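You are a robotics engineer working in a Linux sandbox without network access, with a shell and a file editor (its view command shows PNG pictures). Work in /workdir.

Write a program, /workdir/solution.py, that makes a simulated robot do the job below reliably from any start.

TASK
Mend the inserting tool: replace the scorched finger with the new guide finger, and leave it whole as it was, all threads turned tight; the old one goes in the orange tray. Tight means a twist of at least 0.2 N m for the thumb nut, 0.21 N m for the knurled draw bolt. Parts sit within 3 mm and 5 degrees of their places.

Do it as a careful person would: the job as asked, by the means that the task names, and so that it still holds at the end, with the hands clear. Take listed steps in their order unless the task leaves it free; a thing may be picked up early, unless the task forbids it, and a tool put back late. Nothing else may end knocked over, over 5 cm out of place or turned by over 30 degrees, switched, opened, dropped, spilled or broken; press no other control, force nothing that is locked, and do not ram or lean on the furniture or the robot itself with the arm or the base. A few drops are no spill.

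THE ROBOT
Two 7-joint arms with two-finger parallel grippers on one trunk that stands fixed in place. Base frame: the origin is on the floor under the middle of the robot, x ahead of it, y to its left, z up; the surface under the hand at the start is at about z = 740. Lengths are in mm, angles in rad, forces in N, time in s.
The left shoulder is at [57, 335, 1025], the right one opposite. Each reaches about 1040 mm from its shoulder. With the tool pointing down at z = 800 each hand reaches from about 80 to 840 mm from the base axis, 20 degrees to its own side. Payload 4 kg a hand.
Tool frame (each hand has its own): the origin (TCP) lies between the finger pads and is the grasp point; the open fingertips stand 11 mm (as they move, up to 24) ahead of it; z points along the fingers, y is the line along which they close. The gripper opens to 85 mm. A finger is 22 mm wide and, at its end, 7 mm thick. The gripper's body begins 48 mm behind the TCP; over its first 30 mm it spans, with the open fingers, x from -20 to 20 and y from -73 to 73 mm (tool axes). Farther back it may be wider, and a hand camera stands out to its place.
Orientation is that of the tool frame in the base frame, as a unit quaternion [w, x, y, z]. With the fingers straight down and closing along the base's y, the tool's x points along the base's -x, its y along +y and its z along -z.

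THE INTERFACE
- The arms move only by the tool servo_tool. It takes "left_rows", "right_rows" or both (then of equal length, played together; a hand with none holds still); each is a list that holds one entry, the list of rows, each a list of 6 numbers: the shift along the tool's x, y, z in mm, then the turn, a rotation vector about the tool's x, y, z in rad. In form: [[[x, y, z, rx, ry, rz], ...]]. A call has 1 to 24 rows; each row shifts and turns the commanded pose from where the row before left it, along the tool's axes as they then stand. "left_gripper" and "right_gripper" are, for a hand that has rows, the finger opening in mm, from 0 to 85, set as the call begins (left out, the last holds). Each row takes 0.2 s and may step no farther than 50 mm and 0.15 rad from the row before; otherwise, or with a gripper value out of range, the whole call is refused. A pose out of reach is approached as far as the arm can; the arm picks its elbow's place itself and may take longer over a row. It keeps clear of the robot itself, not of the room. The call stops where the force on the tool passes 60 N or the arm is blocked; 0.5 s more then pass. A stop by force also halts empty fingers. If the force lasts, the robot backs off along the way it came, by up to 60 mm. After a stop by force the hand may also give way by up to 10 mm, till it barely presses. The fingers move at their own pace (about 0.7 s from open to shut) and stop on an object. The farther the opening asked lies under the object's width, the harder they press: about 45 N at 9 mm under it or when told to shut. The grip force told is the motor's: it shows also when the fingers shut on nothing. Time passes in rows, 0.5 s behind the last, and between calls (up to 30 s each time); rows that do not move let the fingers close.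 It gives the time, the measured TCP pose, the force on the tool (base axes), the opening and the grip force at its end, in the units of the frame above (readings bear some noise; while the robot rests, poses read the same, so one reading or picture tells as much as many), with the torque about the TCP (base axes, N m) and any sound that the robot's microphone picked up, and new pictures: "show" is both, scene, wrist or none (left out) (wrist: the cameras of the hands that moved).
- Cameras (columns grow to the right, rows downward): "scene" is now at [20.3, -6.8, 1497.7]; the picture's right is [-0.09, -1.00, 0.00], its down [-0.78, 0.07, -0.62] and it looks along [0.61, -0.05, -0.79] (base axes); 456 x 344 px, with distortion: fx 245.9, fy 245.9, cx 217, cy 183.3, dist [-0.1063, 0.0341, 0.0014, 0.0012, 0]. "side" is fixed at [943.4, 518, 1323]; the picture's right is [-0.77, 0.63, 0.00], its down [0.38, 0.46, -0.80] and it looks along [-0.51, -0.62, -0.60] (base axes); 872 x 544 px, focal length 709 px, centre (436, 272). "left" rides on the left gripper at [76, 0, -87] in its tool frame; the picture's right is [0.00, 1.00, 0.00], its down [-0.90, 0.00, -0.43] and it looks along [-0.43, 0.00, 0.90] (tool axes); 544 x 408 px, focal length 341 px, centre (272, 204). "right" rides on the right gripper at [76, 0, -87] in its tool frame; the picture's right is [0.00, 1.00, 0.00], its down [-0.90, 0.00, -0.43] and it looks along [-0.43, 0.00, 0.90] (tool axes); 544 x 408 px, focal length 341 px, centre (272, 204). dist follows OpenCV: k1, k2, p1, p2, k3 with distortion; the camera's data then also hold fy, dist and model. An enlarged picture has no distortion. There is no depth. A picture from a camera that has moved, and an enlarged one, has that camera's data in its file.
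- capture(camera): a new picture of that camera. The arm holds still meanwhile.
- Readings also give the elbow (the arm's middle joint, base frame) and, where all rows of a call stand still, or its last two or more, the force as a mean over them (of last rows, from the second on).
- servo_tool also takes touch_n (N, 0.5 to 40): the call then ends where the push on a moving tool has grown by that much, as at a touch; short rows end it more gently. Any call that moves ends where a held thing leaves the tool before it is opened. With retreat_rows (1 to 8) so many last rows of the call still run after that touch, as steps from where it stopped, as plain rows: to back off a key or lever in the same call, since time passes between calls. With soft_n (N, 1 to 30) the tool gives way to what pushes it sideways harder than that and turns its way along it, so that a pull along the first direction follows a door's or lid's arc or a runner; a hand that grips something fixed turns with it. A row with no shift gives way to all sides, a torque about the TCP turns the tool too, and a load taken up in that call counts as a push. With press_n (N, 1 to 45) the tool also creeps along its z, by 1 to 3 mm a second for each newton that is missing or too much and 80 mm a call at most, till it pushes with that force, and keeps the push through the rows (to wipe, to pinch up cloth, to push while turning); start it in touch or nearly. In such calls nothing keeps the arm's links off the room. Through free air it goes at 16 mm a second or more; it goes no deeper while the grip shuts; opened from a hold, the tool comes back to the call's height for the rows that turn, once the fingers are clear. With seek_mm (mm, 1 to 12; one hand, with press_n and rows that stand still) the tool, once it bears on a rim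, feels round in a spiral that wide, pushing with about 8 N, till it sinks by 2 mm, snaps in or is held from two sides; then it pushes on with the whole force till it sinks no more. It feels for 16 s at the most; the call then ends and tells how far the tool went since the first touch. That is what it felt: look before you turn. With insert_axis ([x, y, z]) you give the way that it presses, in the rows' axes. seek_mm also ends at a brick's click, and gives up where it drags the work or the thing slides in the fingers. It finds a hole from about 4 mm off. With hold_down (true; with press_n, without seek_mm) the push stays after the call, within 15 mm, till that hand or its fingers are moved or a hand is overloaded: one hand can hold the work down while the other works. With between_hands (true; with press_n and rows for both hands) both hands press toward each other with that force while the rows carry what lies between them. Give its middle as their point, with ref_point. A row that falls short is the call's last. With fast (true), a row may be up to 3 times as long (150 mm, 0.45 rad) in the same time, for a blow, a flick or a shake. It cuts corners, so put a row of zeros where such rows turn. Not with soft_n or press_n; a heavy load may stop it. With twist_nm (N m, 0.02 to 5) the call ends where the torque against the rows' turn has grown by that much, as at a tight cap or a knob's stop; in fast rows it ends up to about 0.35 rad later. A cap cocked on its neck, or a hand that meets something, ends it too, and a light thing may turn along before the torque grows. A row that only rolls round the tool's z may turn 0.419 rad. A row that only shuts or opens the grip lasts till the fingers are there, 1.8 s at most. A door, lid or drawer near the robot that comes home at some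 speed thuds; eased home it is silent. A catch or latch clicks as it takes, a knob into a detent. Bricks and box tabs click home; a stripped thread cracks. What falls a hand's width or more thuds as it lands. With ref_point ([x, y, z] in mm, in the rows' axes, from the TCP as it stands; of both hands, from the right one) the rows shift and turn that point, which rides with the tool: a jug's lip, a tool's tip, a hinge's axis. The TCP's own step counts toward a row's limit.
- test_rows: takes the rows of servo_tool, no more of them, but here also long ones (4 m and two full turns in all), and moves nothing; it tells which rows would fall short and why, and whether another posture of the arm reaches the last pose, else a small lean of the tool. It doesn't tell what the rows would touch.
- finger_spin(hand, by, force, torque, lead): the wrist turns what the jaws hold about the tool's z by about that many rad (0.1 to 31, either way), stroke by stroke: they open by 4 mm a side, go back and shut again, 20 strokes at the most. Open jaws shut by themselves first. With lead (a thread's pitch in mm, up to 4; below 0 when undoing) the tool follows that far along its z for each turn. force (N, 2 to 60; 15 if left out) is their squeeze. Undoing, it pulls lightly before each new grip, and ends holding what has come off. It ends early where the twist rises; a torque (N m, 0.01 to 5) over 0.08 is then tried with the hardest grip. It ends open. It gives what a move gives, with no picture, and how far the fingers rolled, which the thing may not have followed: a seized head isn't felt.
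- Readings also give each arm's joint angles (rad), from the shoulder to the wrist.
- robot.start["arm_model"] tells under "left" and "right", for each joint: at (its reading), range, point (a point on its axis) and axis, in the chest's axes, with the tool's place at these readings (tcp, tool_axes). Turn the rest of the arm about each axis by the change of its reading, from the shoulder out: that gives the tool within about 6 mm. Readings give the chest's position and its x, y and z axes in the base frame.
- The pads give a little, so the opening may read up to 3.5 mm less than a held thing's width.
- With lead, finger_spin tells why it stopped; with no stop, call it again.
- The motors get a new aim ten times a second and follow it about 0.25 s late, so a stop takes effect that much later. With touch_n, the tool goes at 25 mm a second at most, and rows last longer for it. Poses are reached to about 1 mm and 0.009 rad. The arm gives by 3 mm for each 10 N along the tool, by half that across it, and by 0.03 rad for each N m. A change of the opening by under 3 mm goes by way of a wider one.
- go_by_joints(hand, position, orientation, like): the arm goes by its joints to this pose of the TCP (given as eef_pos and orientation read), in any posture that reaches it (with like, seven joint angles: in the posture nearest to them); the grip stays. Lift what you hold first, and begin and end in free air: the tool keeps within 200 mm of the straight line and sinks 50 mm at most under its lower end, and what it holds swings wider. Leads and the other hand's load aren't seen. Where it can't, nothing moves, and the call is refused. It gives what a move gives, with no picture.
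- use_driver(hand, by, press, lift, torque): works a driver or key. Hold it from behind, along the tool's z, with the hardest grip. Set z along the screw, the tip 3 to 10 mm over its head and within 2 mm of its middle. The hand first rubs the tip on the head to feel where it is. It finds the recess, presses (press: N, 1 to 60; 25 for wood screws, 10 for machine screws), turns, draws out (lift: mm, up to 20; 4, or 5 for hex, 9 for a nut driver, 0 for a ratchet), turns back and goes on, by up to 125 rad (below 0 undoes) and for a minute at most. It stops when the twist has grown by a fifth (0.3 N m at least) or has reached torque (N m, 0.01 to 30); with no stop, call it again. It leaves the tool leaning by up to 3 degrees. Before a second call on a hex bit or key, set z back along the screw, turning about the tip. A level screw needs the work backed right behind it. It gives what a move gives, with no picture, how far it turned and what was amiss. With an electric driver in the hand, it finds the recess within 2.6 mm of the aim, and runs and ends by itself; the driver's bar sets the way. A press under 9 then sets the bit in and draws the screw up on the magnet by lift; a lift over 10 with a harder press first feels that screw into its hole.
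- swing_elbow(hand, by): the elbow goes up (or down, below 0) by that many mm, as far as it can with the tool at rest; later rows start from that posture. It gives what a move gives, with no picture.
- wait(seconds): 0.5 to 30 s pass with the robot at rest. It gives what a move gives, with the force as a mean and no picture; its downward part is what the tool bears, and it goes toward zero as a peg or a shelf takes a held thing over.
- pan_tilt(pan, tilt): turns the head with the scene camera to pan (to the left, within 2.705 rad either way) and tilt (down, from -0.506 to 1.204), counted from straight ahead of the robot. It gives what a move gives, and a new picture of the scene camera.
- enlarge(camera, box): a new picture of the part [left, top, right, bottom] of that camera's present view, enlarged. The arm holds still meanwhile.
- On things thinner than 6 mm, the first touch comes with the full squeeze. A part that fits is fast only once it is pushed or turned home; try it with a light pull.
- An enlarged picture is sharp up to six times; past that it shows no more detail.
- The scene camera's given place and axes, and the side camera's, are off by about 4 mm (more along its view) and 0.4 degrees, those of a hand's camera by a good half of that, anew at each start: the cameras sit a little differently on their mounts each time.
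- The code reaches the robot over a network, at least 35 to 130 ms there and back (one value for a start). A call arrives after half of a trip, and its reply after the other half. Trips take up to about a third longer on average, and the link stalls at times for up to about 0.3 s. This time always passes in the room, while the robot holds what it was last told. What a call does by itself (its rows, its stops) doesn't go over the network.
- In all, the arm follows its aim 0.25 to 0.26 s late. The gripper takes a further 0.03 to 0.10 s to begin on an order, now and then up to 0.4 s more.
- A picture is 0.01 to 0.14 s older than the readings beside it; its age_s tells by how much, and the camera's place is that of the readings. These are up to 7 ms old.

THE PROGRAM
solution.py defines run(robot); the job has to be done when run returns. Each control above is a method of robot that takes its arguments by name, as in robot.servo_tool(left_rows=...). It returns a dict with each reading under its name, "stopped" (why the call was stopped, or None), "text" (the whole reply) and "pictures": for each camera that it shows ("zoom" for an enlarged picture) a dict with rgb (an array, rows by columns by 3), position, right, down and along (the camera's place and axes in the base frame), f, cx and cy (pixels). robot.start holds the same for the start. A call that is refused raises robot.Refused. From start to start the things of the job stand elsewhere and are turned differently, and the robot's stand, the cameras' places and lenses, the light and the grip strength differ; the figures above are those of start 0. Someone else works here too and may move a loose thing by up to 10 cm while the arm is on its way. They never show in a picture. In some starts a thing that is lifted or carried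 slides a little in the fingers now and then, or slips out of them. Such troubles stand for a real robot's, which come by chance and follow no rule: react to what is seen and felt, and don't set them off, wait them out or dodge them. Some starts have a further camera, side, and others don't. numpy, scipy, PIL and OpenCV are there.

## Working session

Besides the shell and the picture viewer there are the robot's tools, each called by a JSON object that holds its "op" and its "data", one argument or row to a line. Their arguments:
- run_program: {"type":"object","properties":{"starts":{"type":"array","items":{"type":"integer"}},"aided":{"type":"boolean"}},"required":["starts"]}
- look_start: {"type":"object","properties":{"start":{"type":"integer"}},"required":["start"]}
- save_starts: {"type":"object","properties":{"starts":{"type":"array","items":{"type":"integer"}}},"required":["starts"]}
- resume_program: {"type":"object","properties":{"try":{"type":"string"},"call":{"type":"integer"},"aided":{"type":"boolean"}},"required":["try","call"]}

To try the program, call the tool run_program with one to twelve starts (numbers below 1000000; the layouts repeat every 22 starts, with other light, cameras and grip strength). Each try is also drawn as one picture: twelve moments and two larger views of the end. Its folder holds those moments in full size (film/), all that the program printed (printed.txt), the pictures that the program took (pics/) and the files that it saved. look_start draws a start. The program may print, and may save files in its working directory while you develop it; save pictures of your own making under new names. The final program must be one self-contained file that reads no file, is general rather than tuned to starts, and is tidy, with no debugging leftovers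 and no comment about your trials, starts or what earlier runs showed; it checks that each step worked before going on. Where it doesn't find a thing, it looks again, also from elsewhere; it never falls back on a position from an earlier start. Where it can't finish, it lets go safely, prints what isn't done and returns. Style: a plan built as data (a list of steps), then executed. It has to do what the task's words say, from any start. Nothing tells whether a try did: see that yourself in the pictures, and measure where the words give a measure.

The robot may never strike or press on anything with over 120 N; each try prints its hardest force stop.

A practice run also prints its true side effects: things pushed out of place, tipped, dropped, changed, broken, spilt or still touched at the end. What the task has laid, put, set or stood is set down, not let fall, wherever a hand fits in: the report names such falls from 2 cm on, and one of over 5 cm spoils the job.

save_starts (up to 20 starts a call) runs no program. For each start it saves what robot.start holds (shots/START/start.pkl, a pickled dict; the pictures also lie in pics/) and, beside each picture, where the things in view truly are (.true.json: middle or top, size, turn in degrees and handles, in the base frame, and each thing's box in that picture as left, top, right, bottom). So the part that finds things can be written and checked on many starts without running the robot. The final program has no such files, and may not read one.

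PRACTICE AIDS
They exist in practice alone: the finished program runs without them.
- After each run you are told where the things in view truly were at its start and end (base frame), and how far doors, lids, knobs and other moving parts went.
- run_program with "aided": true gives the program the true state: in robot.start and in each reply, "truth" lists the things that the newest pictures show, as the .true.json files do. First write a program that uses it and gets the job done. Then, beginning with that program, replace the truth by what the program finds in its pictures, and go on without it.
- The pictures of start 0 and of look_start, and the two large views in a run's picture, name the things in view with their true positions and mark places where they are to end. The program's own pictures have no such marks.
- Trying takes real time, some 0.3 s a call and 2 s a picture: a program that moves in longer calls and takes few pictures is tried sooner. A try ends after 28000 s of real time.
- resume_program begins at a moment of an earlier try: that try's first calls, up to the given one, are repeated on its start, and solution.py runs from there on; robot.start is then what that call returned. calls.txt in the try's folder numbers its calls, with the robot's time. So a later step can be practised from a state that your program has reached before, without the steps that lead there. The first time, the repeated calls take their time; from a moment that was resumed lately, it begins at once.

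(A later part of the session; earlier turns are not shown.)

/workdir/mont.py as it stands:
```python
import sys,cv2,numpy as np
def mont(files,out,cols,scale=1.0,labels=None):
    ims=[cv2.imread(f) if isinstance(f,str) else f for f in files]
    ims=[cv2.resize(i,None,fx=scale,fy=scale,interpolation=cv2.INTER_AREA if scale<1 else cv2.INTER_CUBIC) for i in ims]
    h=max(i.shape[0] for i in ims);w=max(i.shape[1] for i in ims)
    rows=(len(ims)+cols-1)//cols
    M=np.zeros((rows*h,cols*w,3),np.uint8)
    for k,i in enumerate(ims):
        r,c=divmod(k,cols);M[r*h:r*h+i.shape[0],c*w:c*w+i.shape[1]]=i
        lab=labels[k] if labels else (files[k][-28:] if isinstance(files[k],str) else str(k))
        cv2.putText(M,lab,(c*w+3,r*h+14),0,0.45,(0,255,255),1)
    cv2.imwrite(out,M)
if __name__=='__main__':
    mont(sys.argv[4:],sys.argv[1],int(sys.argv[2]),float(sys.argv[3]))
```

{"op": "run_program", "data": {
  "starts": [0,2,4,7,13,15,20,21],
  "aided": true
}}

```text
start 0: the program ran to its end; ended at 57 s after 25 calls; force stops 0; side effects: none; picture: runs/026_start0/film.png
truly, at the start (base frame, mm): guide finger middle [605.0, 80.0, 797.0], turned -90.0 degrees; guide finger middle [622.0, 90.0, 797.0], turned -30.0 degrees; guide finger middle [622.0, 110.0, 797.0], turned 30.0 degrees; guide finger middle [605.0, 120.0, 797.0], turned 90.0 degrees; guide finger middle [665.0, -110.0, 783.0], turned -90.0 degrees; guide finger middle [588.0, 90.0, 797.0], turned -150.0 degrees; clamp ring middle [605.0, 100.0, 784.0], turned -90.0 degrees; bronze stripper middle [605.0, 100.0, 814.0], turned -90.0 degrees; guide cap middle [605.0, 100.0, 839.0], turned -90.0 degrees; thumb nut middle [605.0, 162.0, 798.0], turned -90.0 degrees; thumb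 nut middle [605.0, 38.0, 799.0], turned -90.0 degrees; knurled draw bolt middle [605.0, 100.0, 818.0], turned -90.0 degrees; scorched finger middle [588.0, 110.0, 797.0], turned 150.0 degrees; orange tray top [564.0, -111.0, 744.0], turned -5.0 degrees; orange tray middle [564.0, -111.0, 755.0], turned -5.0 degrees; inserting tool leaflet middle [814.0, 70.0, 873.0], turned -83.0 degrees
truly, at the end (base frame, mm): guide finger middle [605.0, 80.0, 797.0], turned -90.0 degrees; guide finger middle [622.0, 90.0, 797.0], turned -30.0 degrees; guide finger middle [622.0, 110.0, 797.0], turned 30.0 degrees; guide finger middle [605.0, 120.0, 797.0], turned 90.0 degrees; guide finger middle [665.0, -110.0, 783.0], turned -90.0 degrees; clamp ring middle [605.0, 100.0, 784.0], turned -90.0 degrees; bronze stripper middle [605.0, 100.0, 814.0], turned -90.0 degrees; guide cap middle [605.0, 100.0, 839.0], turned -90.0 degrees; thumb nut middle [605.0, 162.0, 798.0], turned -90.0 degrees; thumb nut middle [605.0, 38.0, 799.0], turned -90.0 degrees; knurled draw bolt middle [605.0, 100.0, 818.0], turned -90.0 degrees; scorched finger middle [588.0, 110.0, 797.0], turned 150.0 degrees; orange tray top [564.0, -111.0, 744.0], turned -5.0 degrees; inserting tool leaflet middle [814.0, 70.0, 873.0], turned -83.0 degrees; orange tray middle [564.0, -111.0, 755.0], turned -5.0 degrees
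[625.  92. 914.] [90.9  1.3 -0.2]
[579.  93. 903.] [164.3   1.1   1.6]
[529. 132. 927.] [365.3   0.3  -1.3]
[592. 124. 903.] [164.3   1.   -2.2]
[646. -96. 983.] [53.6  1.2 -0.2]
[ 651. -100.  896.] [40.4  1.3 -0.1]
[559.9 149.9 959.7] [[-0.6881340009394458, 0.7255819066750618, -0.0015790683496736929], [0.7255819066750618, 0.6881260056566626, -0.003673832438861072], [-0.0015790683496736929, -0.003673832438861072, -0.9999920047172169]]
[560.  149.3 960.6] [[-0.7205445022830775, -0.6934082938002778, 0.0007472072131468511], [-0.6934082938002778, 0.7205425044028285, -0.0018540328711237376], [0.0007472072131468511, -0.0018540328711237376, -0.9999980021197509]]
[560.  149.4 960.6] [[-0.7205445022830775, -0.6934082938002778, 0.0007472072131468511], [-0.6934082938002778, 0.7205425044028285, -0.0018540328711237376], [0.0007472072131468511, -0.0018540328711237376, -0.9999980021197509]]
{"C": [605.0, 100.0, 839.0], "yaw": -1.5707963267948966, "side": "left"}

start 2: the program ran to its end; ended at 34 s after 15 calls; force stops 0; side effects: none; picture: runs/026_start2/film.png
truly, at the start (base frame, mm): guide finger middle [455.0, 630.0, 797.0], turned -90.0 degrees; guide finger middle [472.0, 640.0, 797.0], turned -30.0 degrees; guide finger middle [515.0, 440.0, 783.0], turned -90.0 degrees; guide finger middle [437.0, 640.0, 797.0], turned -150.0 degrees; clamp ring middle [455.0, 650.0, 784.0], turned -90.0 degrees; bronze stripper middle [455.0, 650.0, 814.0], turned -90.0 degrees; guide cap middle [455.0, 650.0, 839.0], turned -90.0 degrees; thumb nut middle [455.0, 712.0, 798.0], turned -90.0 degrees; thumb nut middle [455.0, 588.0, 799.0], turned -90.0 degrees; knurled draw bolt middle [455.0, 650.0, 818.0], turned -90.0 degrees; scorched finger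 middle [437.0, 660.0, 797.0], turned 150.0 degrees; orange tray top [385.0, 330.0, 744.0], turned -90.0 degrees; inserting tool leaflet middle [722.0, 699.0, 873.0], turned -96.0 degrees; orange tray middle [385.0, 330.0, 755.0], turned -90.0 degrees
truly, at the end (base frame, mm): guide finger middle [455.0, 630.0, 797.0], turned -90.0 degrees; guide finger middle [472.0, 640.0, 797.0], turned -30.0 degrees; guide finger middle [515.0, 440.0, 783.0], turned -90.0 degrees; guide finger middle [437.0, 640.0, 797.0], turned -150.0 degrees; clamp ring middle [455.0, 650.0, 784.0], turned -90.0 degrees; bronze stripper middle [455.0, 650.0, 814.0], turned -90.0 degrees; guide cap middle [455.0, 650.0, 839.0], turned -90.0 degrees; thumb nut middle [455.0, 712.0, 798.0], turned -90.0 degrees; thumb nut middle [455.0, 588.0, 799.0], turned -90.0 degrees; knurled draw bolt middle [455.0, 650.0, 818.0], turned -90.0 degrees; scorched finger middle [437.0, 660.0, 797.0], turned 150.0 degrees; orange tray top [385.0, 330.0, 744.0], turned -90.0 degrees; orange tray middle [385.0, 330.0, 755.0], turned -90.0 degrees; inserting tool leaflet middle [722.0, 699.0, 873.0], turned -96.0 degrees
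[471. 663. 914.] [169.7   1.1  -0.3]
[449. 624. 903.] [242.3   0.9   1.5]
[391. 598. 927.] [438.6   0.3  -1.5]
[428. 649. 903.] [242.3   0.9  -2.3]
[492. 434. 983.] [301.    0.8  -0.5]
[522. 442. 897.] [226.9   1.   -0.3]
{"C": [455.0, 650.0, 839.0], "yaw": -1.5707963267948966, "side": "left"}

start 4: the program ran to its end; ended at 39 s after 16 calls; force stops 0; side effects: none; picture: runs/026_start4/film.png
truly, at the start (base frame, mm): guide finger middle [696.0, 53.0, 797.0], turned -135.0 degrees; guide finger middle [716.0, 48.0, 797.0], turned -75.0 degrees; guide finger middle [730.0, 62.0, 797.0], turned -15.0 degrees; guide finger middle [605.0, -124.0, 783.0], turned -135.0 degrees; guide finger middle [691.0, 72.0, 797.0], turned 165.0 degrees; clamp ring middle [711.0, 67.0, 784.0], turned -135.0 degrees; bronze stripper middle [711.0, 67.0, 814.0], turned -135.0 degrees; guide cap middle [711.0, 67.0, 839.0], turned -135.0 degrees; thumb nut middle [754.0, 111.0, 798.0], turned -135.0 degrees; thumb nut middle [667.0, 23.0, 799.0], turned -135.0 degrees; knurled draw bolt middle [711.0, 67.0, 818.0], turned -135.0 degrees; scorched finger middle [705.0, 86.0, 797.0], turned 105.0 degrees; orange tray top [435.0, -110.0, 744.0], turned -135.0 degrees; orange tray middle [435.0, -110.0, 755.0], turned -135.0 degrees
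truly, at the end (base frame, mm): guide finger middle [696.0, 53.0, 797.0], turned -135.0 degrees; guide finger middle [716.0, 48.0, 797.0], turned -75.0 degrees; guide finger middle [605.0, -124.0, 783.0], turned -135.0 degrees; guide finger middle [691.0, 72.0, 797.0], turned 165.0 degrees; clamp ring middle [711.0, 67.0, 784.0], turned -135.0 degrees; bronze stripper middle [711.0, 67.0, 814.0], turned -135.0 degrees; guide cap middle [711.0, 67.0, 839.0], turned -135.0 degrees; thumb nut middle [754.0, 111.0, 798.0], turned -135.0 degrees; thumb nut middle [667.0, 23.0, 799.0], turned -135.0 degrees; knurled draw bolt middle [711.0, 67.0, 818.0], turned -135.0 degrees; scorched finger middle [705.0, 86.0, 797.0], turned 105.0 degrees; orange tray top [435.0, -110.0, 744.0], turned -135.0 degrees; orange tray middle [435.0, -110.0, 755.0], turned -135.0 degrees; inserting tool leaflet middle [939.0, 36.0, 873.0], turned -130.0 degrees
[715.  65. 915.] [30.7  1.4 -0.1]
[685.  60. 903.] [59.   1.3  1.7]
[635.  98. 927.] [262.9   0.4  -0.9]
[697.  90. 903.] [59.   1.3 -2.1]
[ 586. -108.  983.] [89.6  1.1 -0.2]
[ 604. -123.  897.] [21.9  1.5 -0.1]
{"C": [711.0, 67.0, 839.0], "yaw": -2.356194490192345, "side": "left"}

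start 7: the program ran to its end; ended at 39 s after 16 calls; force stops 0; side effects: none; picture: runs/026_start7/film.png
truly, at the start (base frame, mm): guide finger middle [655.0, 30.0, 797.0], turned -90.0 degrees; guide finger middle [672.0, 40.0, 797.0], turned -30.0 degrees; guide finger middle [655.0, 70.0, 797.0], turned 90.0 degrees; guide finger middle [715.0, -160.0, 783.0], turned -90.0 degrees; guide finger middle [638.0, 40.0, 797.0], turned -150.0 degrees; clamp ring middle [655.0, 50.0, 784.0], turned -90.0 degrees; bronze stripper middle [655.0, 50.0, 814.0], turned -90.0 degrees; guide cap middle [655.0, 50.0, 839.0], turned -90.0 degrees; thumb nut middle [655.0, 112.0, 798.0], turned -90.0 degrees; thumb nut middle [655.0, -12.0, 799.0], turned -90.0 degrees; knurled draw bolt middle [655.0, 50.0, 818.0], turned -90.0 degrees; scorched finger middle [638.0, 60.0, 797.0], turned 150.0 degrees; orange tray top [582.0, -88.0, 744.0], turned -21.0 degrees; orange tray middle [582.0, -88.0, 755.0], turned -21.0 degrees; through screw middle [615.0, 607.0, 784.0], turned -90.0 degrees
truly, at the end (base frame, mm): guide finger middle [655.0, 30.0, 797.0], turned -90.0 degrees; guide finger middle [672.0, 40.0, 797.0], turned -30.0 degrees; guide finger middle [655.0, 70.0, 797.0], turned 90.0 degrees; guide finger middle [715.0, -160.0, 783.0], turned -90.0 degrees; guide finger middle [638.0, 40.0, 797.0], turned -150.0 degrees; clamp ring middle [655.0, 50.0, 784.0], turned -90.0 degrees; bronze stripper middle [655.0, 50.0, 814.0], turned -90.0 degrees; guide cap middle [655.0, 50.0, 839.0], turned -90.0 degrees; thumb nut middle [655.0, 112.0, 798.0], turned -90.0 degrees; thumb nut middle [655.0, -12.0, 799.0], turned -90.0 degrees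; knurled draw bolt middle [655.0, 50.0, 818.0], turned -90.0 degrees; scorched finger middle [638.0, 60.0, 797.0], turned 150.0 degrees; orange tray top [582.0, -88.0, 744.0], turned -21.0 degrees; orange tray middle [582.0, -88.0, 755.0], turned -21.0 degrees; inserting tool leaflet middle [954.0, -8.0, 873.0], turned -92.0 degrees
[674.  41. 914.] [28.   1.6 -0.1]
[629.  44. 903.] [101.8   1.2   1.7]
[581.  85. 927.] [304.8   0.4  -1. ]
[643.  74. 903.] [101.8   1.2  -2.1]
[ 680. -134.  980.] [36.1  1.2 -0.1]
[ 679. -133.  889.] [68.4  0.9 -0.2]
{"C": [655.0, 50.0, 839.0], "yaw": -1.5707963267948966, "side": "left"}

start 13: the program ran to its end; ended at 34 s after 15 calls; force stops 0; side effects: none; picture: runs/026_start13/film.png
truly, at the start (base frame, mm): guide finger middle [505.0, 580.0, 797.0], turned -90.0 degrees; guide finger middle [505.0, 620.0, 797.0], turned 90.0 degrees; guide finger middle [565.0, 390.0, 783.0], turned -90.0 degrees; guide finger middle [488.0, 590.0, 797.0], turned -150.0 degrees; clamp ring middle [505.0, 600.0, 784.0], turned -90.0 degrees; bronze stripper middle [505.0, 600.0, 814.0], turned -90.0 degrees; guide cap middle [505.0, 600.0, 839.0], turned -90.0 degrees; thumb nut middle [505.0, 662.0, 798.0], turned -90.0 degrees; thumb nut middle [505.0, 538.0, 799.0], turned -90.0 degrees; knurled draw bolt middle [505.0, 600.0, 818.0], turned -90.0 degrees; scorched finger middle [488.0, 610.0, 797.0], turned 150.0 degrees; orange tray top [463.0, 387.0, 744.0], turned -52.0 degrees; orange tray middle [463.0, 387.0, 755.0], turned -52.0 degrees; inserting tool leaflet middle [757.0, 518.0, 873.0], turned -91.0 degrees
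truly, at the end (base frame, mm): guide finger middle [505.0, 620.0, 797.0], turned 90.0 degrees; guide finger middle [565.0, 390.0, 783.0], turned -90.0 degrees; guide finger middle [488.0, 590.0, 797.0], turned -150.0 degrees; clamp ring middle [505.0, 600.0, 784.0], turned -90.0 degrees; bronze stripper middle [505.0, 600.0, 814.0], turned -90.0 degrees; guide cap middle [505.0, 600.0, 839.0], turned -90.0 degrees; thumb nut middle [505.0, 662.0, 798.0], turned -90.0 degrees; thumb nut middle [505.0, 538.0, 799.0], turned -90.0 degrees; knurled draw bolt middle [505.0, 600.0, 818.0], turned -90.0 degrees; scorched finger middle [488.0, 610.0, 797.0], turned 150.0 degrees; orange tray top [463.0, 387.0, 744.0], turned -52.0 degrees; orange tray middle [463.0, 387.0, 755.0], turned -52.0 degrees; inserting tool leaflet middle [757.0, 518.0, 873.0], turned -91.0 degrees
[523. 611. 914.] [158.3   1.2  -0.3]
[495. 575. 903.] [231.1   0.9   1.5]
[435. 557. 927.] [428.3   0.3  -1.5]
[478. 603. 903.] [231.1   0.9  -2.2]
[541. 387. 983.] [267.6   0.8  -0.4]
[572. 391. 897.] [188.9   1.1  -0.3]
{"C": [505.0, 600.0, 839.0], "yaw": -1.5707963267948966, "side": "left"}

start 15: the program ran to its end; ended at 38 s after 15 calls; force stops 0; side effects: none; picture: runs/026_start15/film.png
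truly, at the start (base frame, mm): guide finger middle [455.0, 130.0, 797.0], turned -90.0 degrees; guide finger middle [472.0, 140.0, 797.0], turned -30.0 degrees; guide finger middle [472.0, 160.0, 797.0], turned 30.0 degrees; guide finger middle [455.0, 170.0, 797.0], turned 90.0 degrees; guide finger middle [515.0, -60.0, 783.0], turned -90.0 degrees; guide finger middle [438.0, 140.0, 797.0], turned -150.0 degrees; clamp ring middle [455.0, 150.0, 784.0], turned -90.0 degrees; bronze stripper middle [455.0, 150.0, 814.0], turned -90.0 degrees; guide cap middle [455.0, 150.0, 839.0], turned -90.0 degrees; thumb nut middle [455.0, 212.0, 798.0], turned -90.0 degrees; thumb nut middle [455.0, 88.0, 799.0], turned -90.0 degrees; knurled draw bolt middle [455.0, 150.0, 818.0], turned -90.0 degrees; scorched finger middle [438.0, 160.0, 797.0], turned 150.0 degrees; orange tray top [385.0, -170.0, 744.0], turned -90.0 degrees; orange tray middle [385.0, -170.0, 755.0], turned -90.0 degrees; inserting tool leaflet middle [663.0, 137.0, 873.0], turned -94.0 degrees
truly, at the end (base frame, mm): guide finger middle [455.0, 130.0, 797.0], turned -90.0 degrees; guide finger middle [472.0, 140.0, 797.0], turned -30.0 degrees; guide finger middle [455.0, 170.0, 797.0], turned 90.0 degrees; guide finger middle [515.0, -60.0, 783.0], turned -90.0 degrees; guide finger middle [438.0, 140.0, 797.0], turned -150.0 degrees; clamp ring middle [455.0, 150.0, 784.0], turned -90.0 degrees; bronze stripper middle [455.0, 150.0, 814.0], turned -90.0 degrees; guide cap middle [455.0, 150.0, 839.0], turned -90.0 degrees; thumb nut middle [455.0, 212.0, 798.0], turned -90.0 degrees; thumb nut middle [455.0, 88.0, 799.0], turned -90.0 degrees; knurled draw bolt middle [455.0, 150.0, 818.0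], turned -90.0 degrees; scorched finger middle [438.0, 160.0, 797.0], turned 150.0 degrees; orange tray top [385.0, -170.0, 744.0], turned -90.0 degrees; orange tray middle [385.0, -170.0, 755.0], turned -90.0 degrees; inserting tool leaflet middle [663.0, 137.0, 873.0], turned -94.0 degrees
[474. 141. 914.] [238.4   1.   -0.3]
[429. 144. 903.] [310.    0.8   1.4]
[380. 184. 927.] [498.3   0.3  -1.7]
[442. 174. 903.] [310.    0.8  -2.3]
[497. -44. 983.] [189.1   0.9  -0.3]
[520. -64. 897.] [102.5   1.3  -0.2]
{"C": [455.0, 150.0, 839.0], "yaw": -1.5707963267948966, "side": "left"}

start 20: the program ran to its end; ended at 38 s after 16 calls; force stops 0; side effects: none; picture: runs/026_start20/film.png
truly, at the start (base frame, mm): guide finger middle [722.0, 110.0, 797.0], turned 30.0 degrees; guide finger middle [705.0, 120.0, 797.0], turned 90.0 degrees; guide finger middle [765.0, -110.0, 783.0], turned -90.0 degrees; guide finger middle [688.0, 90.0, 797.0], turned -150.0 degrees; clamp ring middle [705.0, 100.0, 784.0], turned -90.0 degrees; bronze stripper middle [705.0, 100.0, 814.0], turned -90.0 degrees; guide cap middle [705.0, 100.0, 839.0], turned -90.0 degrees; thumb nut middle [705.0, 162.0, 798.0], turned -90.0 degrees; thumb nut middle [705.0, 38.0, 799.0], turned -90.0 degrees; knurled draw bolt middle [705.0, 100.0, 818.0], turned -90.0 degrees; scorched finger middle [688.0, 110.0, 797.0], turned 150.0 degrees; orange tray top [770.0, -207.0, 747.0], turned 82.0 degrees; orange tray middle [770.0, -208.0, 758.0], turned 82.0 degrees
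truly, at the end (base frame, mm): guide finger middle [722.0, 110.0, 797.0], turned 30.0 degrees; guide finger middle [705.0, 120.0, 797.0], turned 90.0 degrees; guide finger middle [765.0, -110.0, 783.0], turned -90.0 degrees; guide finger middle [688.0, 90.0, 797.0], turned -150.0 degrees; clamp ring middle [705.0, 100.0, 784.0], turned -90.0 degrees; bronze stripper middle [705.0, 100.0, 814.0], turned -90.0 degrees; guide cap middle [705.0, 100.0, 839.0], turned -90.0 degrees; thumb nut middle [705.0, 162.0, 798.0], turned -90.0 degrees; thumb nut middle [705.0, 38.0, 799.0], turned -90.0 degrees; knurled draw bolt middle [705.0, 100.0, 818.0], turned -90.0 degrees; scorched finger middle [688.0, 110.0, 797.0], turned 150.0 degrees; orange tray top [770.0, -207.0, 747.0], turned 82.0 degrees; orange tray middle [770.0, -208.0, 758.0], turned 82.0 degrees; inserting tool leaflet middle [982.0, 76.0, 873.0], turned -94.0 degrees
[717.  96. 915.] [24.6  1.5 -0.1]
[679.  92. 903.] [75.8  1.2  1.7]
[628. 128. 927.] [279.4   0.4  -0.9]
[690. 123. 903.] [75.8  1.2 -2.1]
[720. -82. 978.] [45.2  1.1 -0.1]
[723. -84. 887.] [72.8  0.8 -0.2]
{"C": [705.0, 100.0, 839.0], "yaw": -1.5707963267948966, "side": "left"}

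start 21: the program ran to its end; ended at 36 s after 15 calls; force stops 0; side effects: none; picture: runs/026_start21/film.png
truly, at the start (base frame, mm): guide finger middle [630.0, -405.0, 797.0], turned 180.0 degrees; guide finger middle [640.0, -422.0, 797.0], turned -120.0 degrees; guide finger middle [660.0, -422.0, 797.0], turned -60.0 degrees; guide finger middle [670.0, -405.0, 797.0], turned 0.0 degrees; guide finger middle [440.0, -465.0, 783.0], turned 180.0 degrees; guide finger middle [640.0, -388.0, 797.0], turned 120.0 degrees; clamp ring middle [650.0, -405.0, 784.0], turned 180.0 degrees; bronze stripper middle [650.0, -405.0, 814.0], turned -180.0 degrees; guide cap middle [650.0, -405.0, 839.0], turned 180.0 degrees; thumb nut middle [712.0, -405.0, 798.0], turned 180.0 degrees; thumb nut middle [588.0, -405.0, 799.0], turned -180.0 degrees; knurled draw bolt middle [650.0, -405.0, 818.0], turned 180.0 degrees; scorched finger middle [660.0, -388.0, 797.0], turned 60.0 degrees; orange tray top [460.0, -356.0, 744.0], turned -17.0 degrees; orange tray middle [460.0, -356.0, 755.0], turned -17.0 degrees; inserting tool leaflet middle [710.0, -649.0, 873.0], turned -175.0 degrees
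truly, at the end (base frame, mm): guide finger middle [630.0, -405.0, 797.0], turned 180.0 degrees; guide finger middle [670.0, -405.0, 797.0], turned 0.0 degrees; guide finger middle [440.0, -465.0, 783.0], turned 180.0 degrees; guide finger middle [640.0, -388.0, 797.0], turned 120.0 degrees; clamp ring middle [650.0, -405.0, 784.0], turned 180.0 degrees; bronze stripper middle [650.0, -405.0, 814.0], turned -180.0 degrees; guide cap middle [650.0, -405.0, 839.0], turned 180.0 degrees; thumb nut middle [712.0, -405.0, 798.0], turned 180.0 degrees; thumb nut middle [588.0, -405.0, 799.0], turned -180.0 degrees; knurled draw bolt middle [650.0, -405.0, 818.0], turned 180.0 degrees; scorched finger middle [660.0, -388.0, 797.0], turned 60.0 degrees; orange tray top [460.0, -356.0, 744.0], turned -17.0 degrees; orange tray middle [460.0, -356.0, 755.0], turned -17.0 degrees; inserting tool leaflet middle [710.0, -649.0, 873.0], turned -175.0 degrees
[ 671. -408.  914.] [87.9  1.3  0.2]
[ 627. -419.  903.] [161.3   1.1   2.2]
[ 569. -395.  927.] [362.4   0.4   1.3]
[ 631. -386.  903.] [161.3   1.1  -1.6]
[ 417. -457.  983.] [351.7   0.8   0.5]
[ 446. -467.  897.] [286.7   0.9   0.4]
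{"C": [650.0, -405.0, 839.0], "yaw": 3.141592653589793, "side": "right"}
```

```bash
cd /workdir; ls runs/026_start0/pics | grep png | tr '\n' ' '; python3 - <<'E'
import glob
from mont import mont
S=[0,2,4,7,13,15,20,21]
f=[]
for s in S:
    f+=[sorted(glob.glob(f'runs/026_start{s}/pics/*_scene.png'))[-1],sorted(glob.glob(f'runs/026_start{s}/pics/*_zoom.png'))[0]]
mont(f,'v/a.png',4,1.0)
f=[]
for s in [0,4,20,21]:
    f+=[x for x in sorted(glob.glob(f'runs/026_start{s}/pics/*.png')) if ('left' in x or 'right' in x) and '/000_' not in x]
mont(f,'v/b.png',6,0.62)
import cv2
f=[cv2.imread(x)[0:420,300:760] for x in sorted(glob.glob('runs/026_start0/pics/*_side.png'))[-3:]]
mont(f,'v/c.png',3,1.2)
E
```

```text
000_left.png 000_right.png 000_scene.png 000_side.png 009_scene.png 010_zoom.png 012_left.png 014_left.png 015_left.png 017_left.png 018_left.png 020_left.png 021_zoom.png 022_side.png 026_side.png 030_side.png 033_side.png 
```

View /workdir/v/a.png

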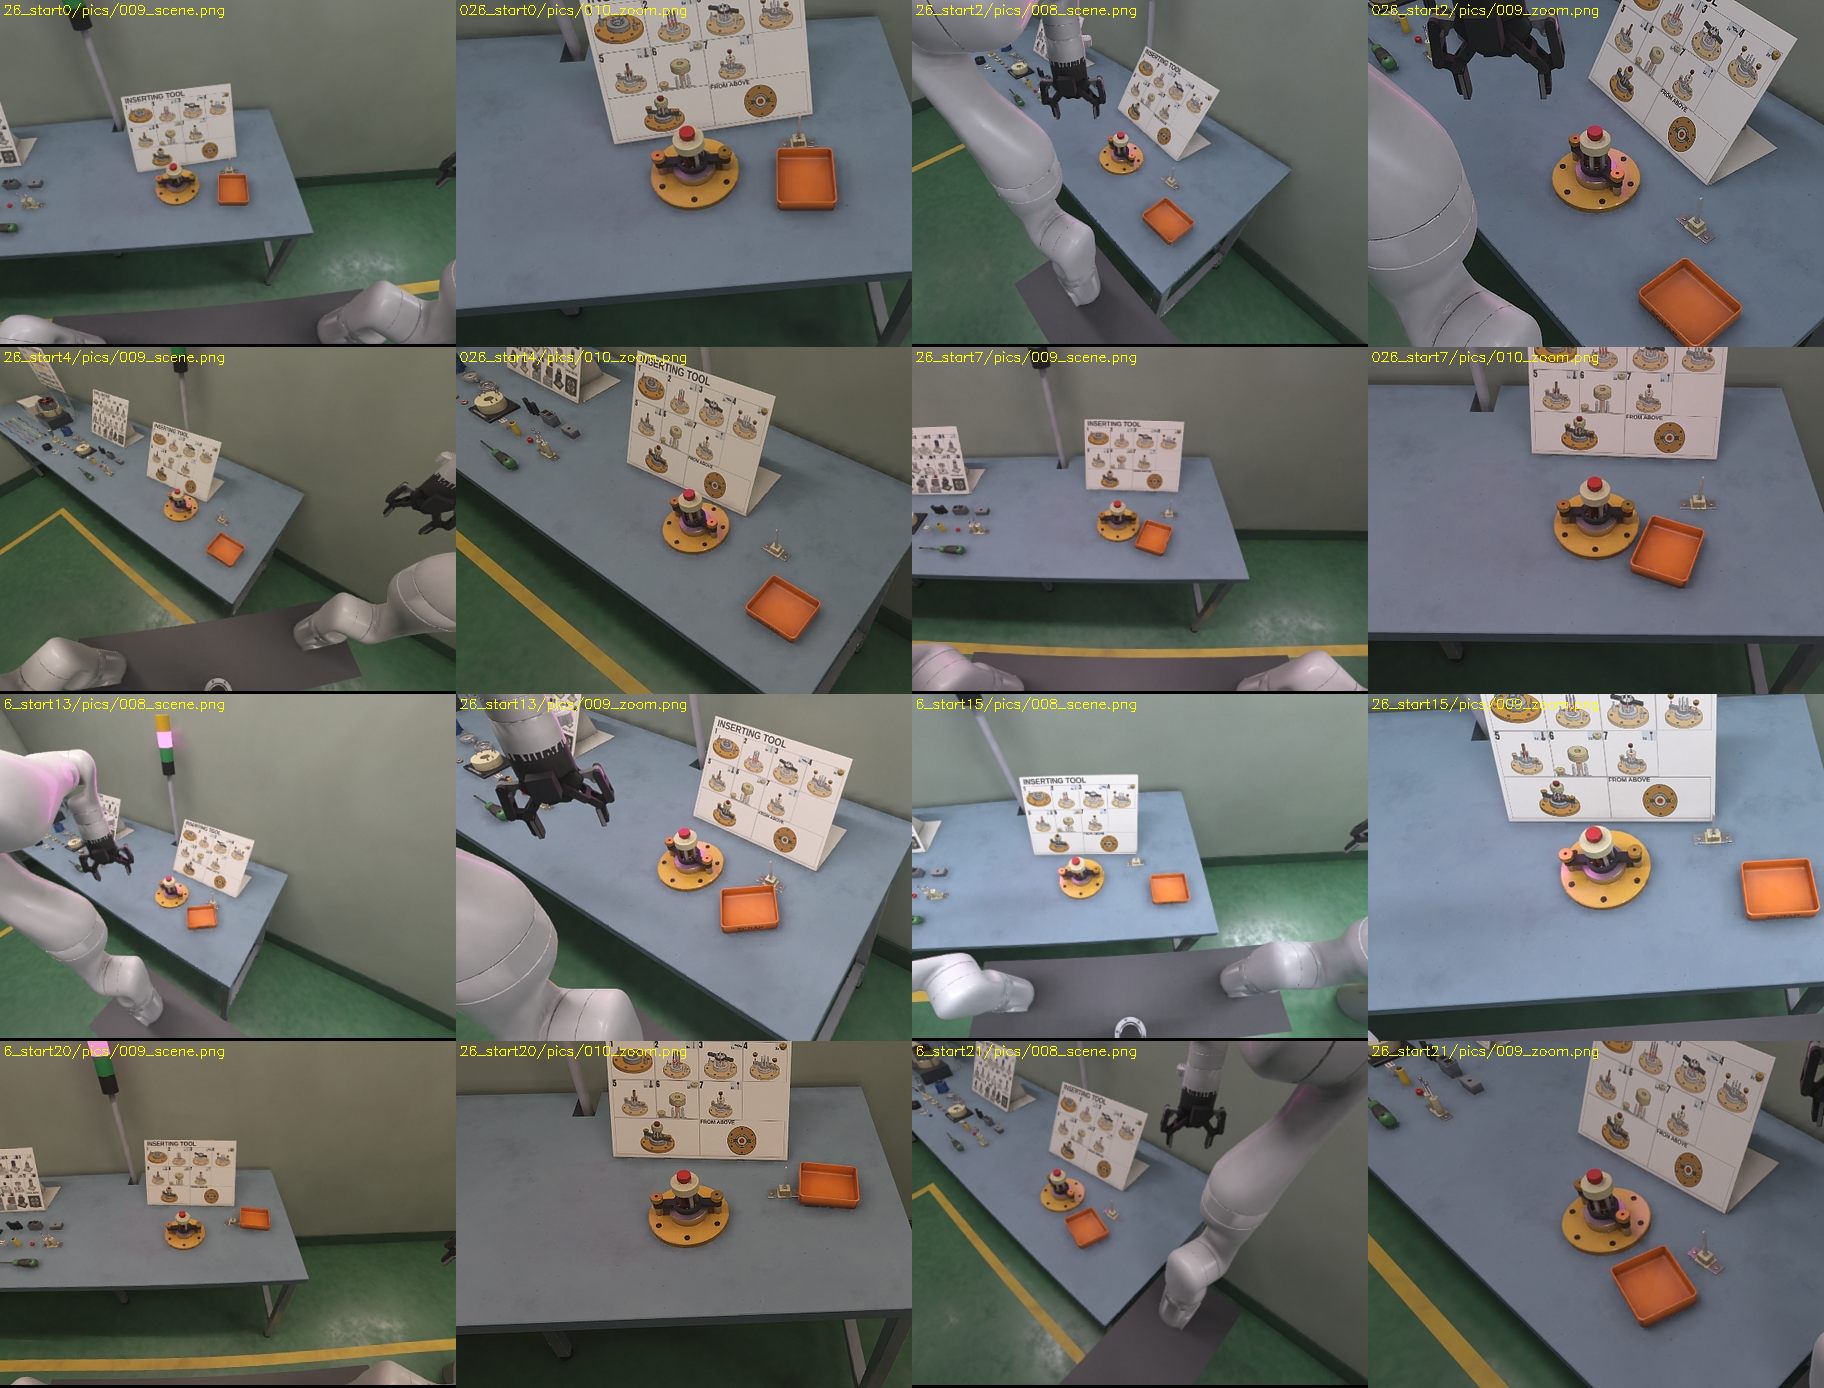

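View /workdir/v/b.png

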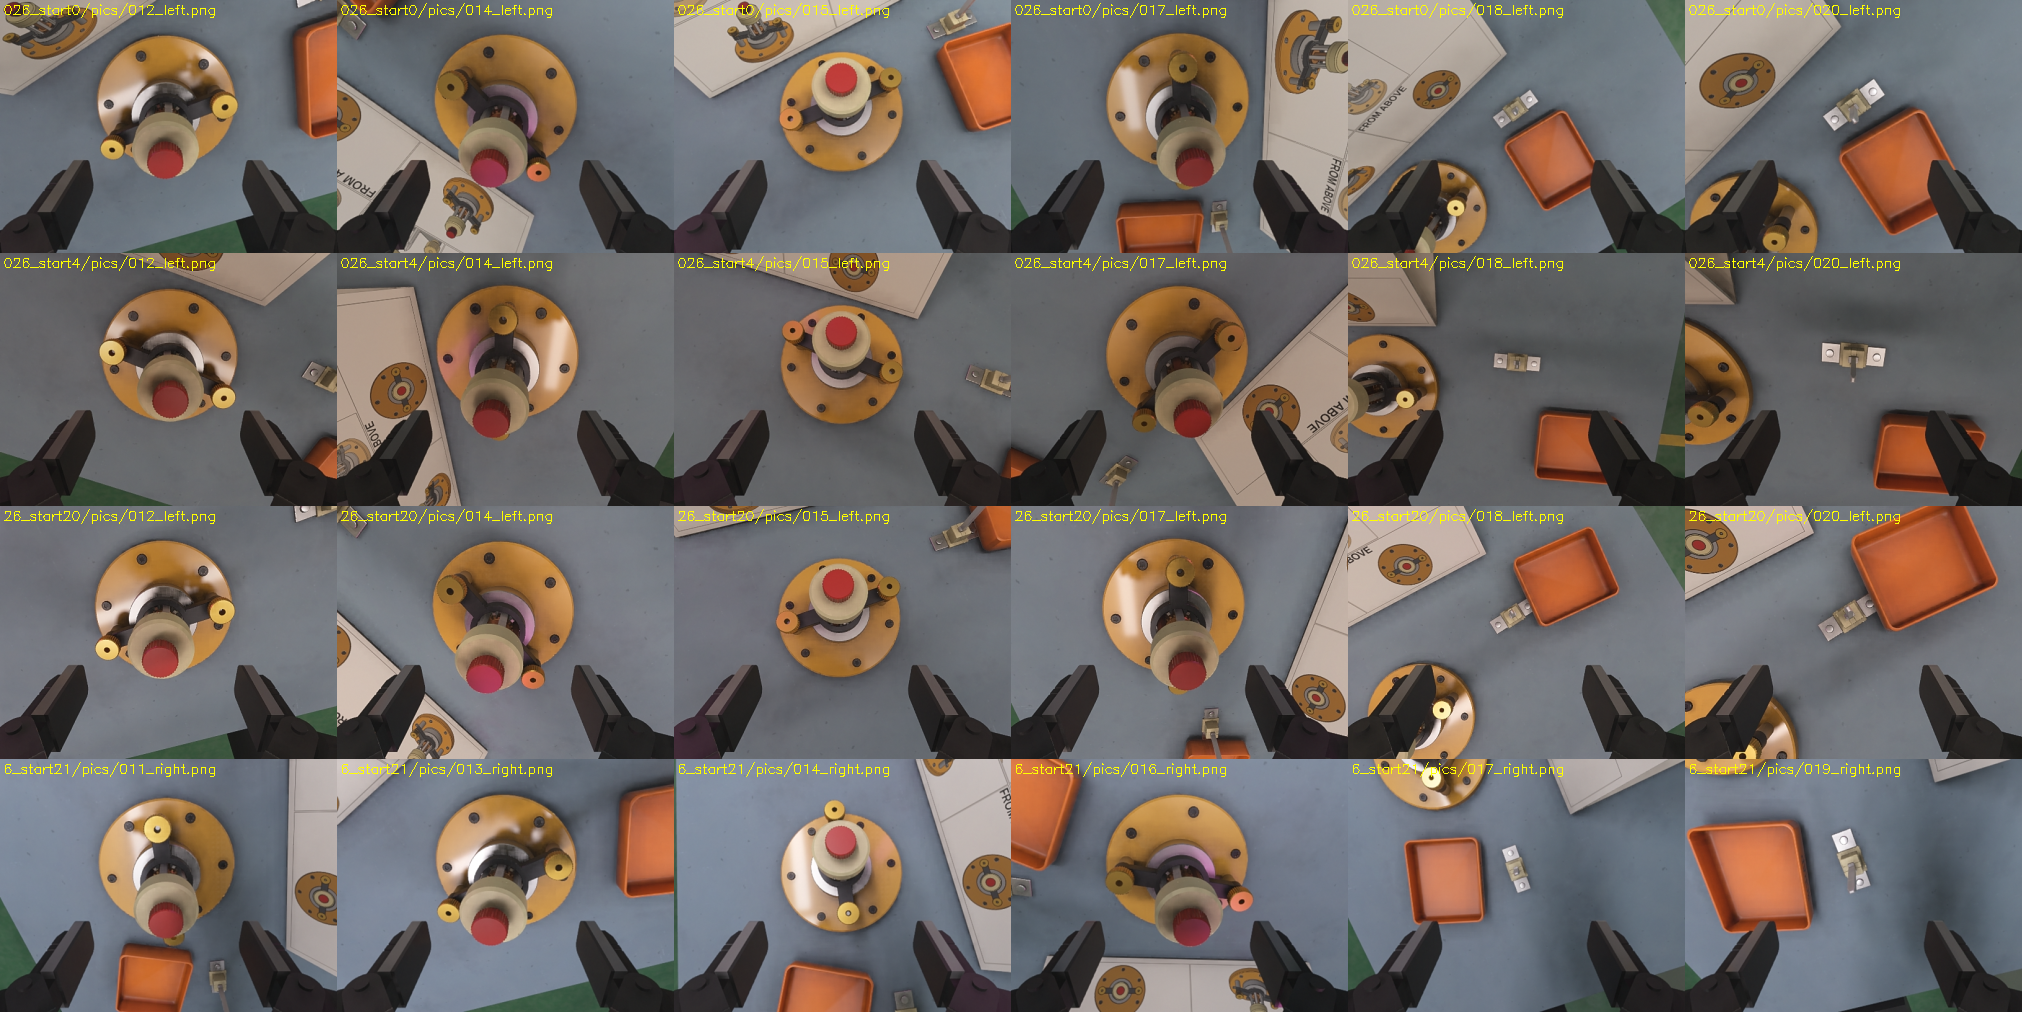

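View /workdir/v/c.png

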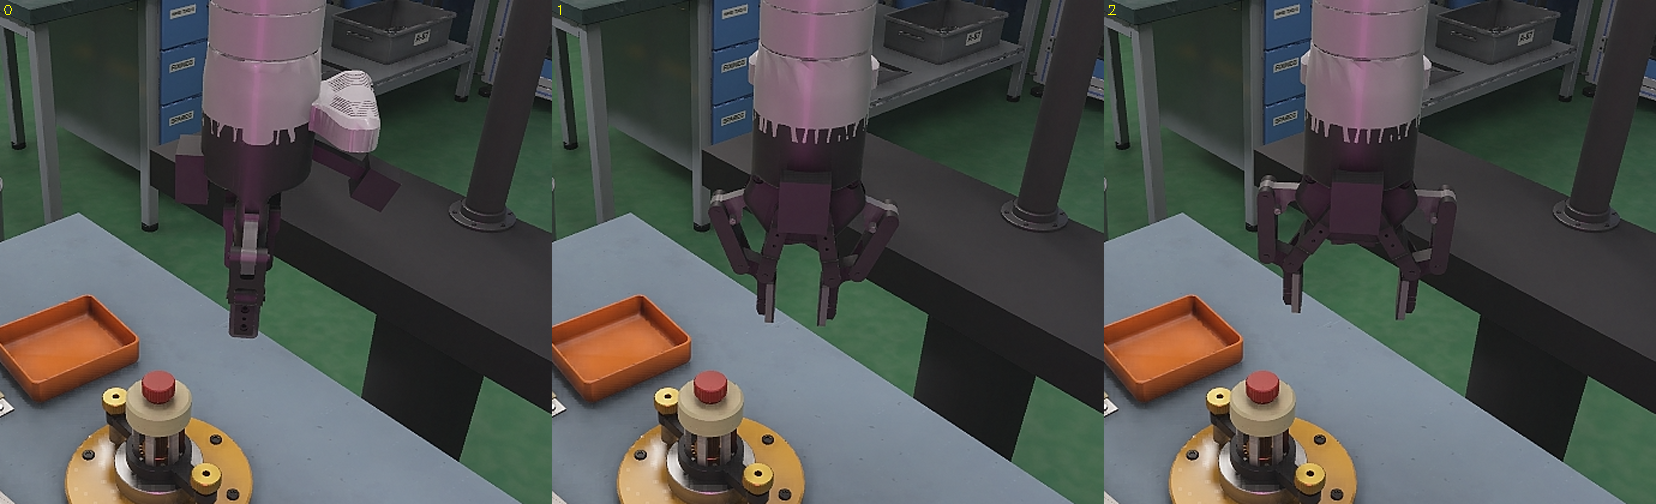

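```bash
cd /workdir; cat runs/026_start0/pics/020_left.json; echo; cat runs/026_start0/pics/021_zoom.json; echo; cat runs/026_start0/pics/009_scene.json; echo; python3 -c "
import pickle;s=pickle.load(open('shots/0/start.pkl','rb'));print({k:(v if k!='rgb' else v.shape) for k,v in s['pictures']['scene'].items()})"
python3 - <<'E'
import glob,cv2
from mont import mont
f=[sorted(glob.glob(f'runs/026_start{s}/pics/*_zoom.png'))[-1] for s in [0,2,4,7,13,15,20,21]]
mont(f,'v/a.png',4,0.9)
E
```

```text
{"position": [697.7, -131.7, 995.4], "right": [-0.591, -0.8067, 0.0019], "down": [-0.7806, 0.5726, 0.2508], "along": [-0.2033, 0.1468, -0.968], "f": 340.9, "cx": 272.0, "cy": 204.0, "age_s": 0.117}
{"position": [697.7, -131.7, 995.5], "right": [-0.5909, -0.8067, 0.0018], "down": [-0.7807, 0.5725, 0.2506], "along": [-0.2031, 0.1468, -0.9681], "f": 1018.9, "cx": 272.0, "cy": 281.7, "age_s": 0.104}
{"position": [20.2, -6.8, 1497.7], "right": [-0.0891, -0.996, 0.0], "down": [-0.7839, 0.0701, -0.617], "along": [0.6145, -0.0549, -0.787], "f": 245.9, "cx": 217.0, "cy": 183.3, "fy": 245.9, "dist": [-0.1063, 0.0341, 0.0014, 0.0012, 0], "model": "radial", "age_s": 0.106}
{'position': array([  20.3,   -6.8, 1497.7]), 'right': array([-0.0887, -0.9961,  0.    ]), 'down': array([-0.7839,  0.0698, -0.617 ]), 'along': array([ 0.6145, -0.0547, -0.787 ]), 'f': 245.9, 'cx': 217.0, 'cy': 183.3, 'fy': 245.9, 'dist': array([-0.1063,  0.0341,  0.0014,  0.0012,  0.    ]), 'model': 'radial', 'age_s': 0.119, 'rgb': (344, 456, 3)}
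```

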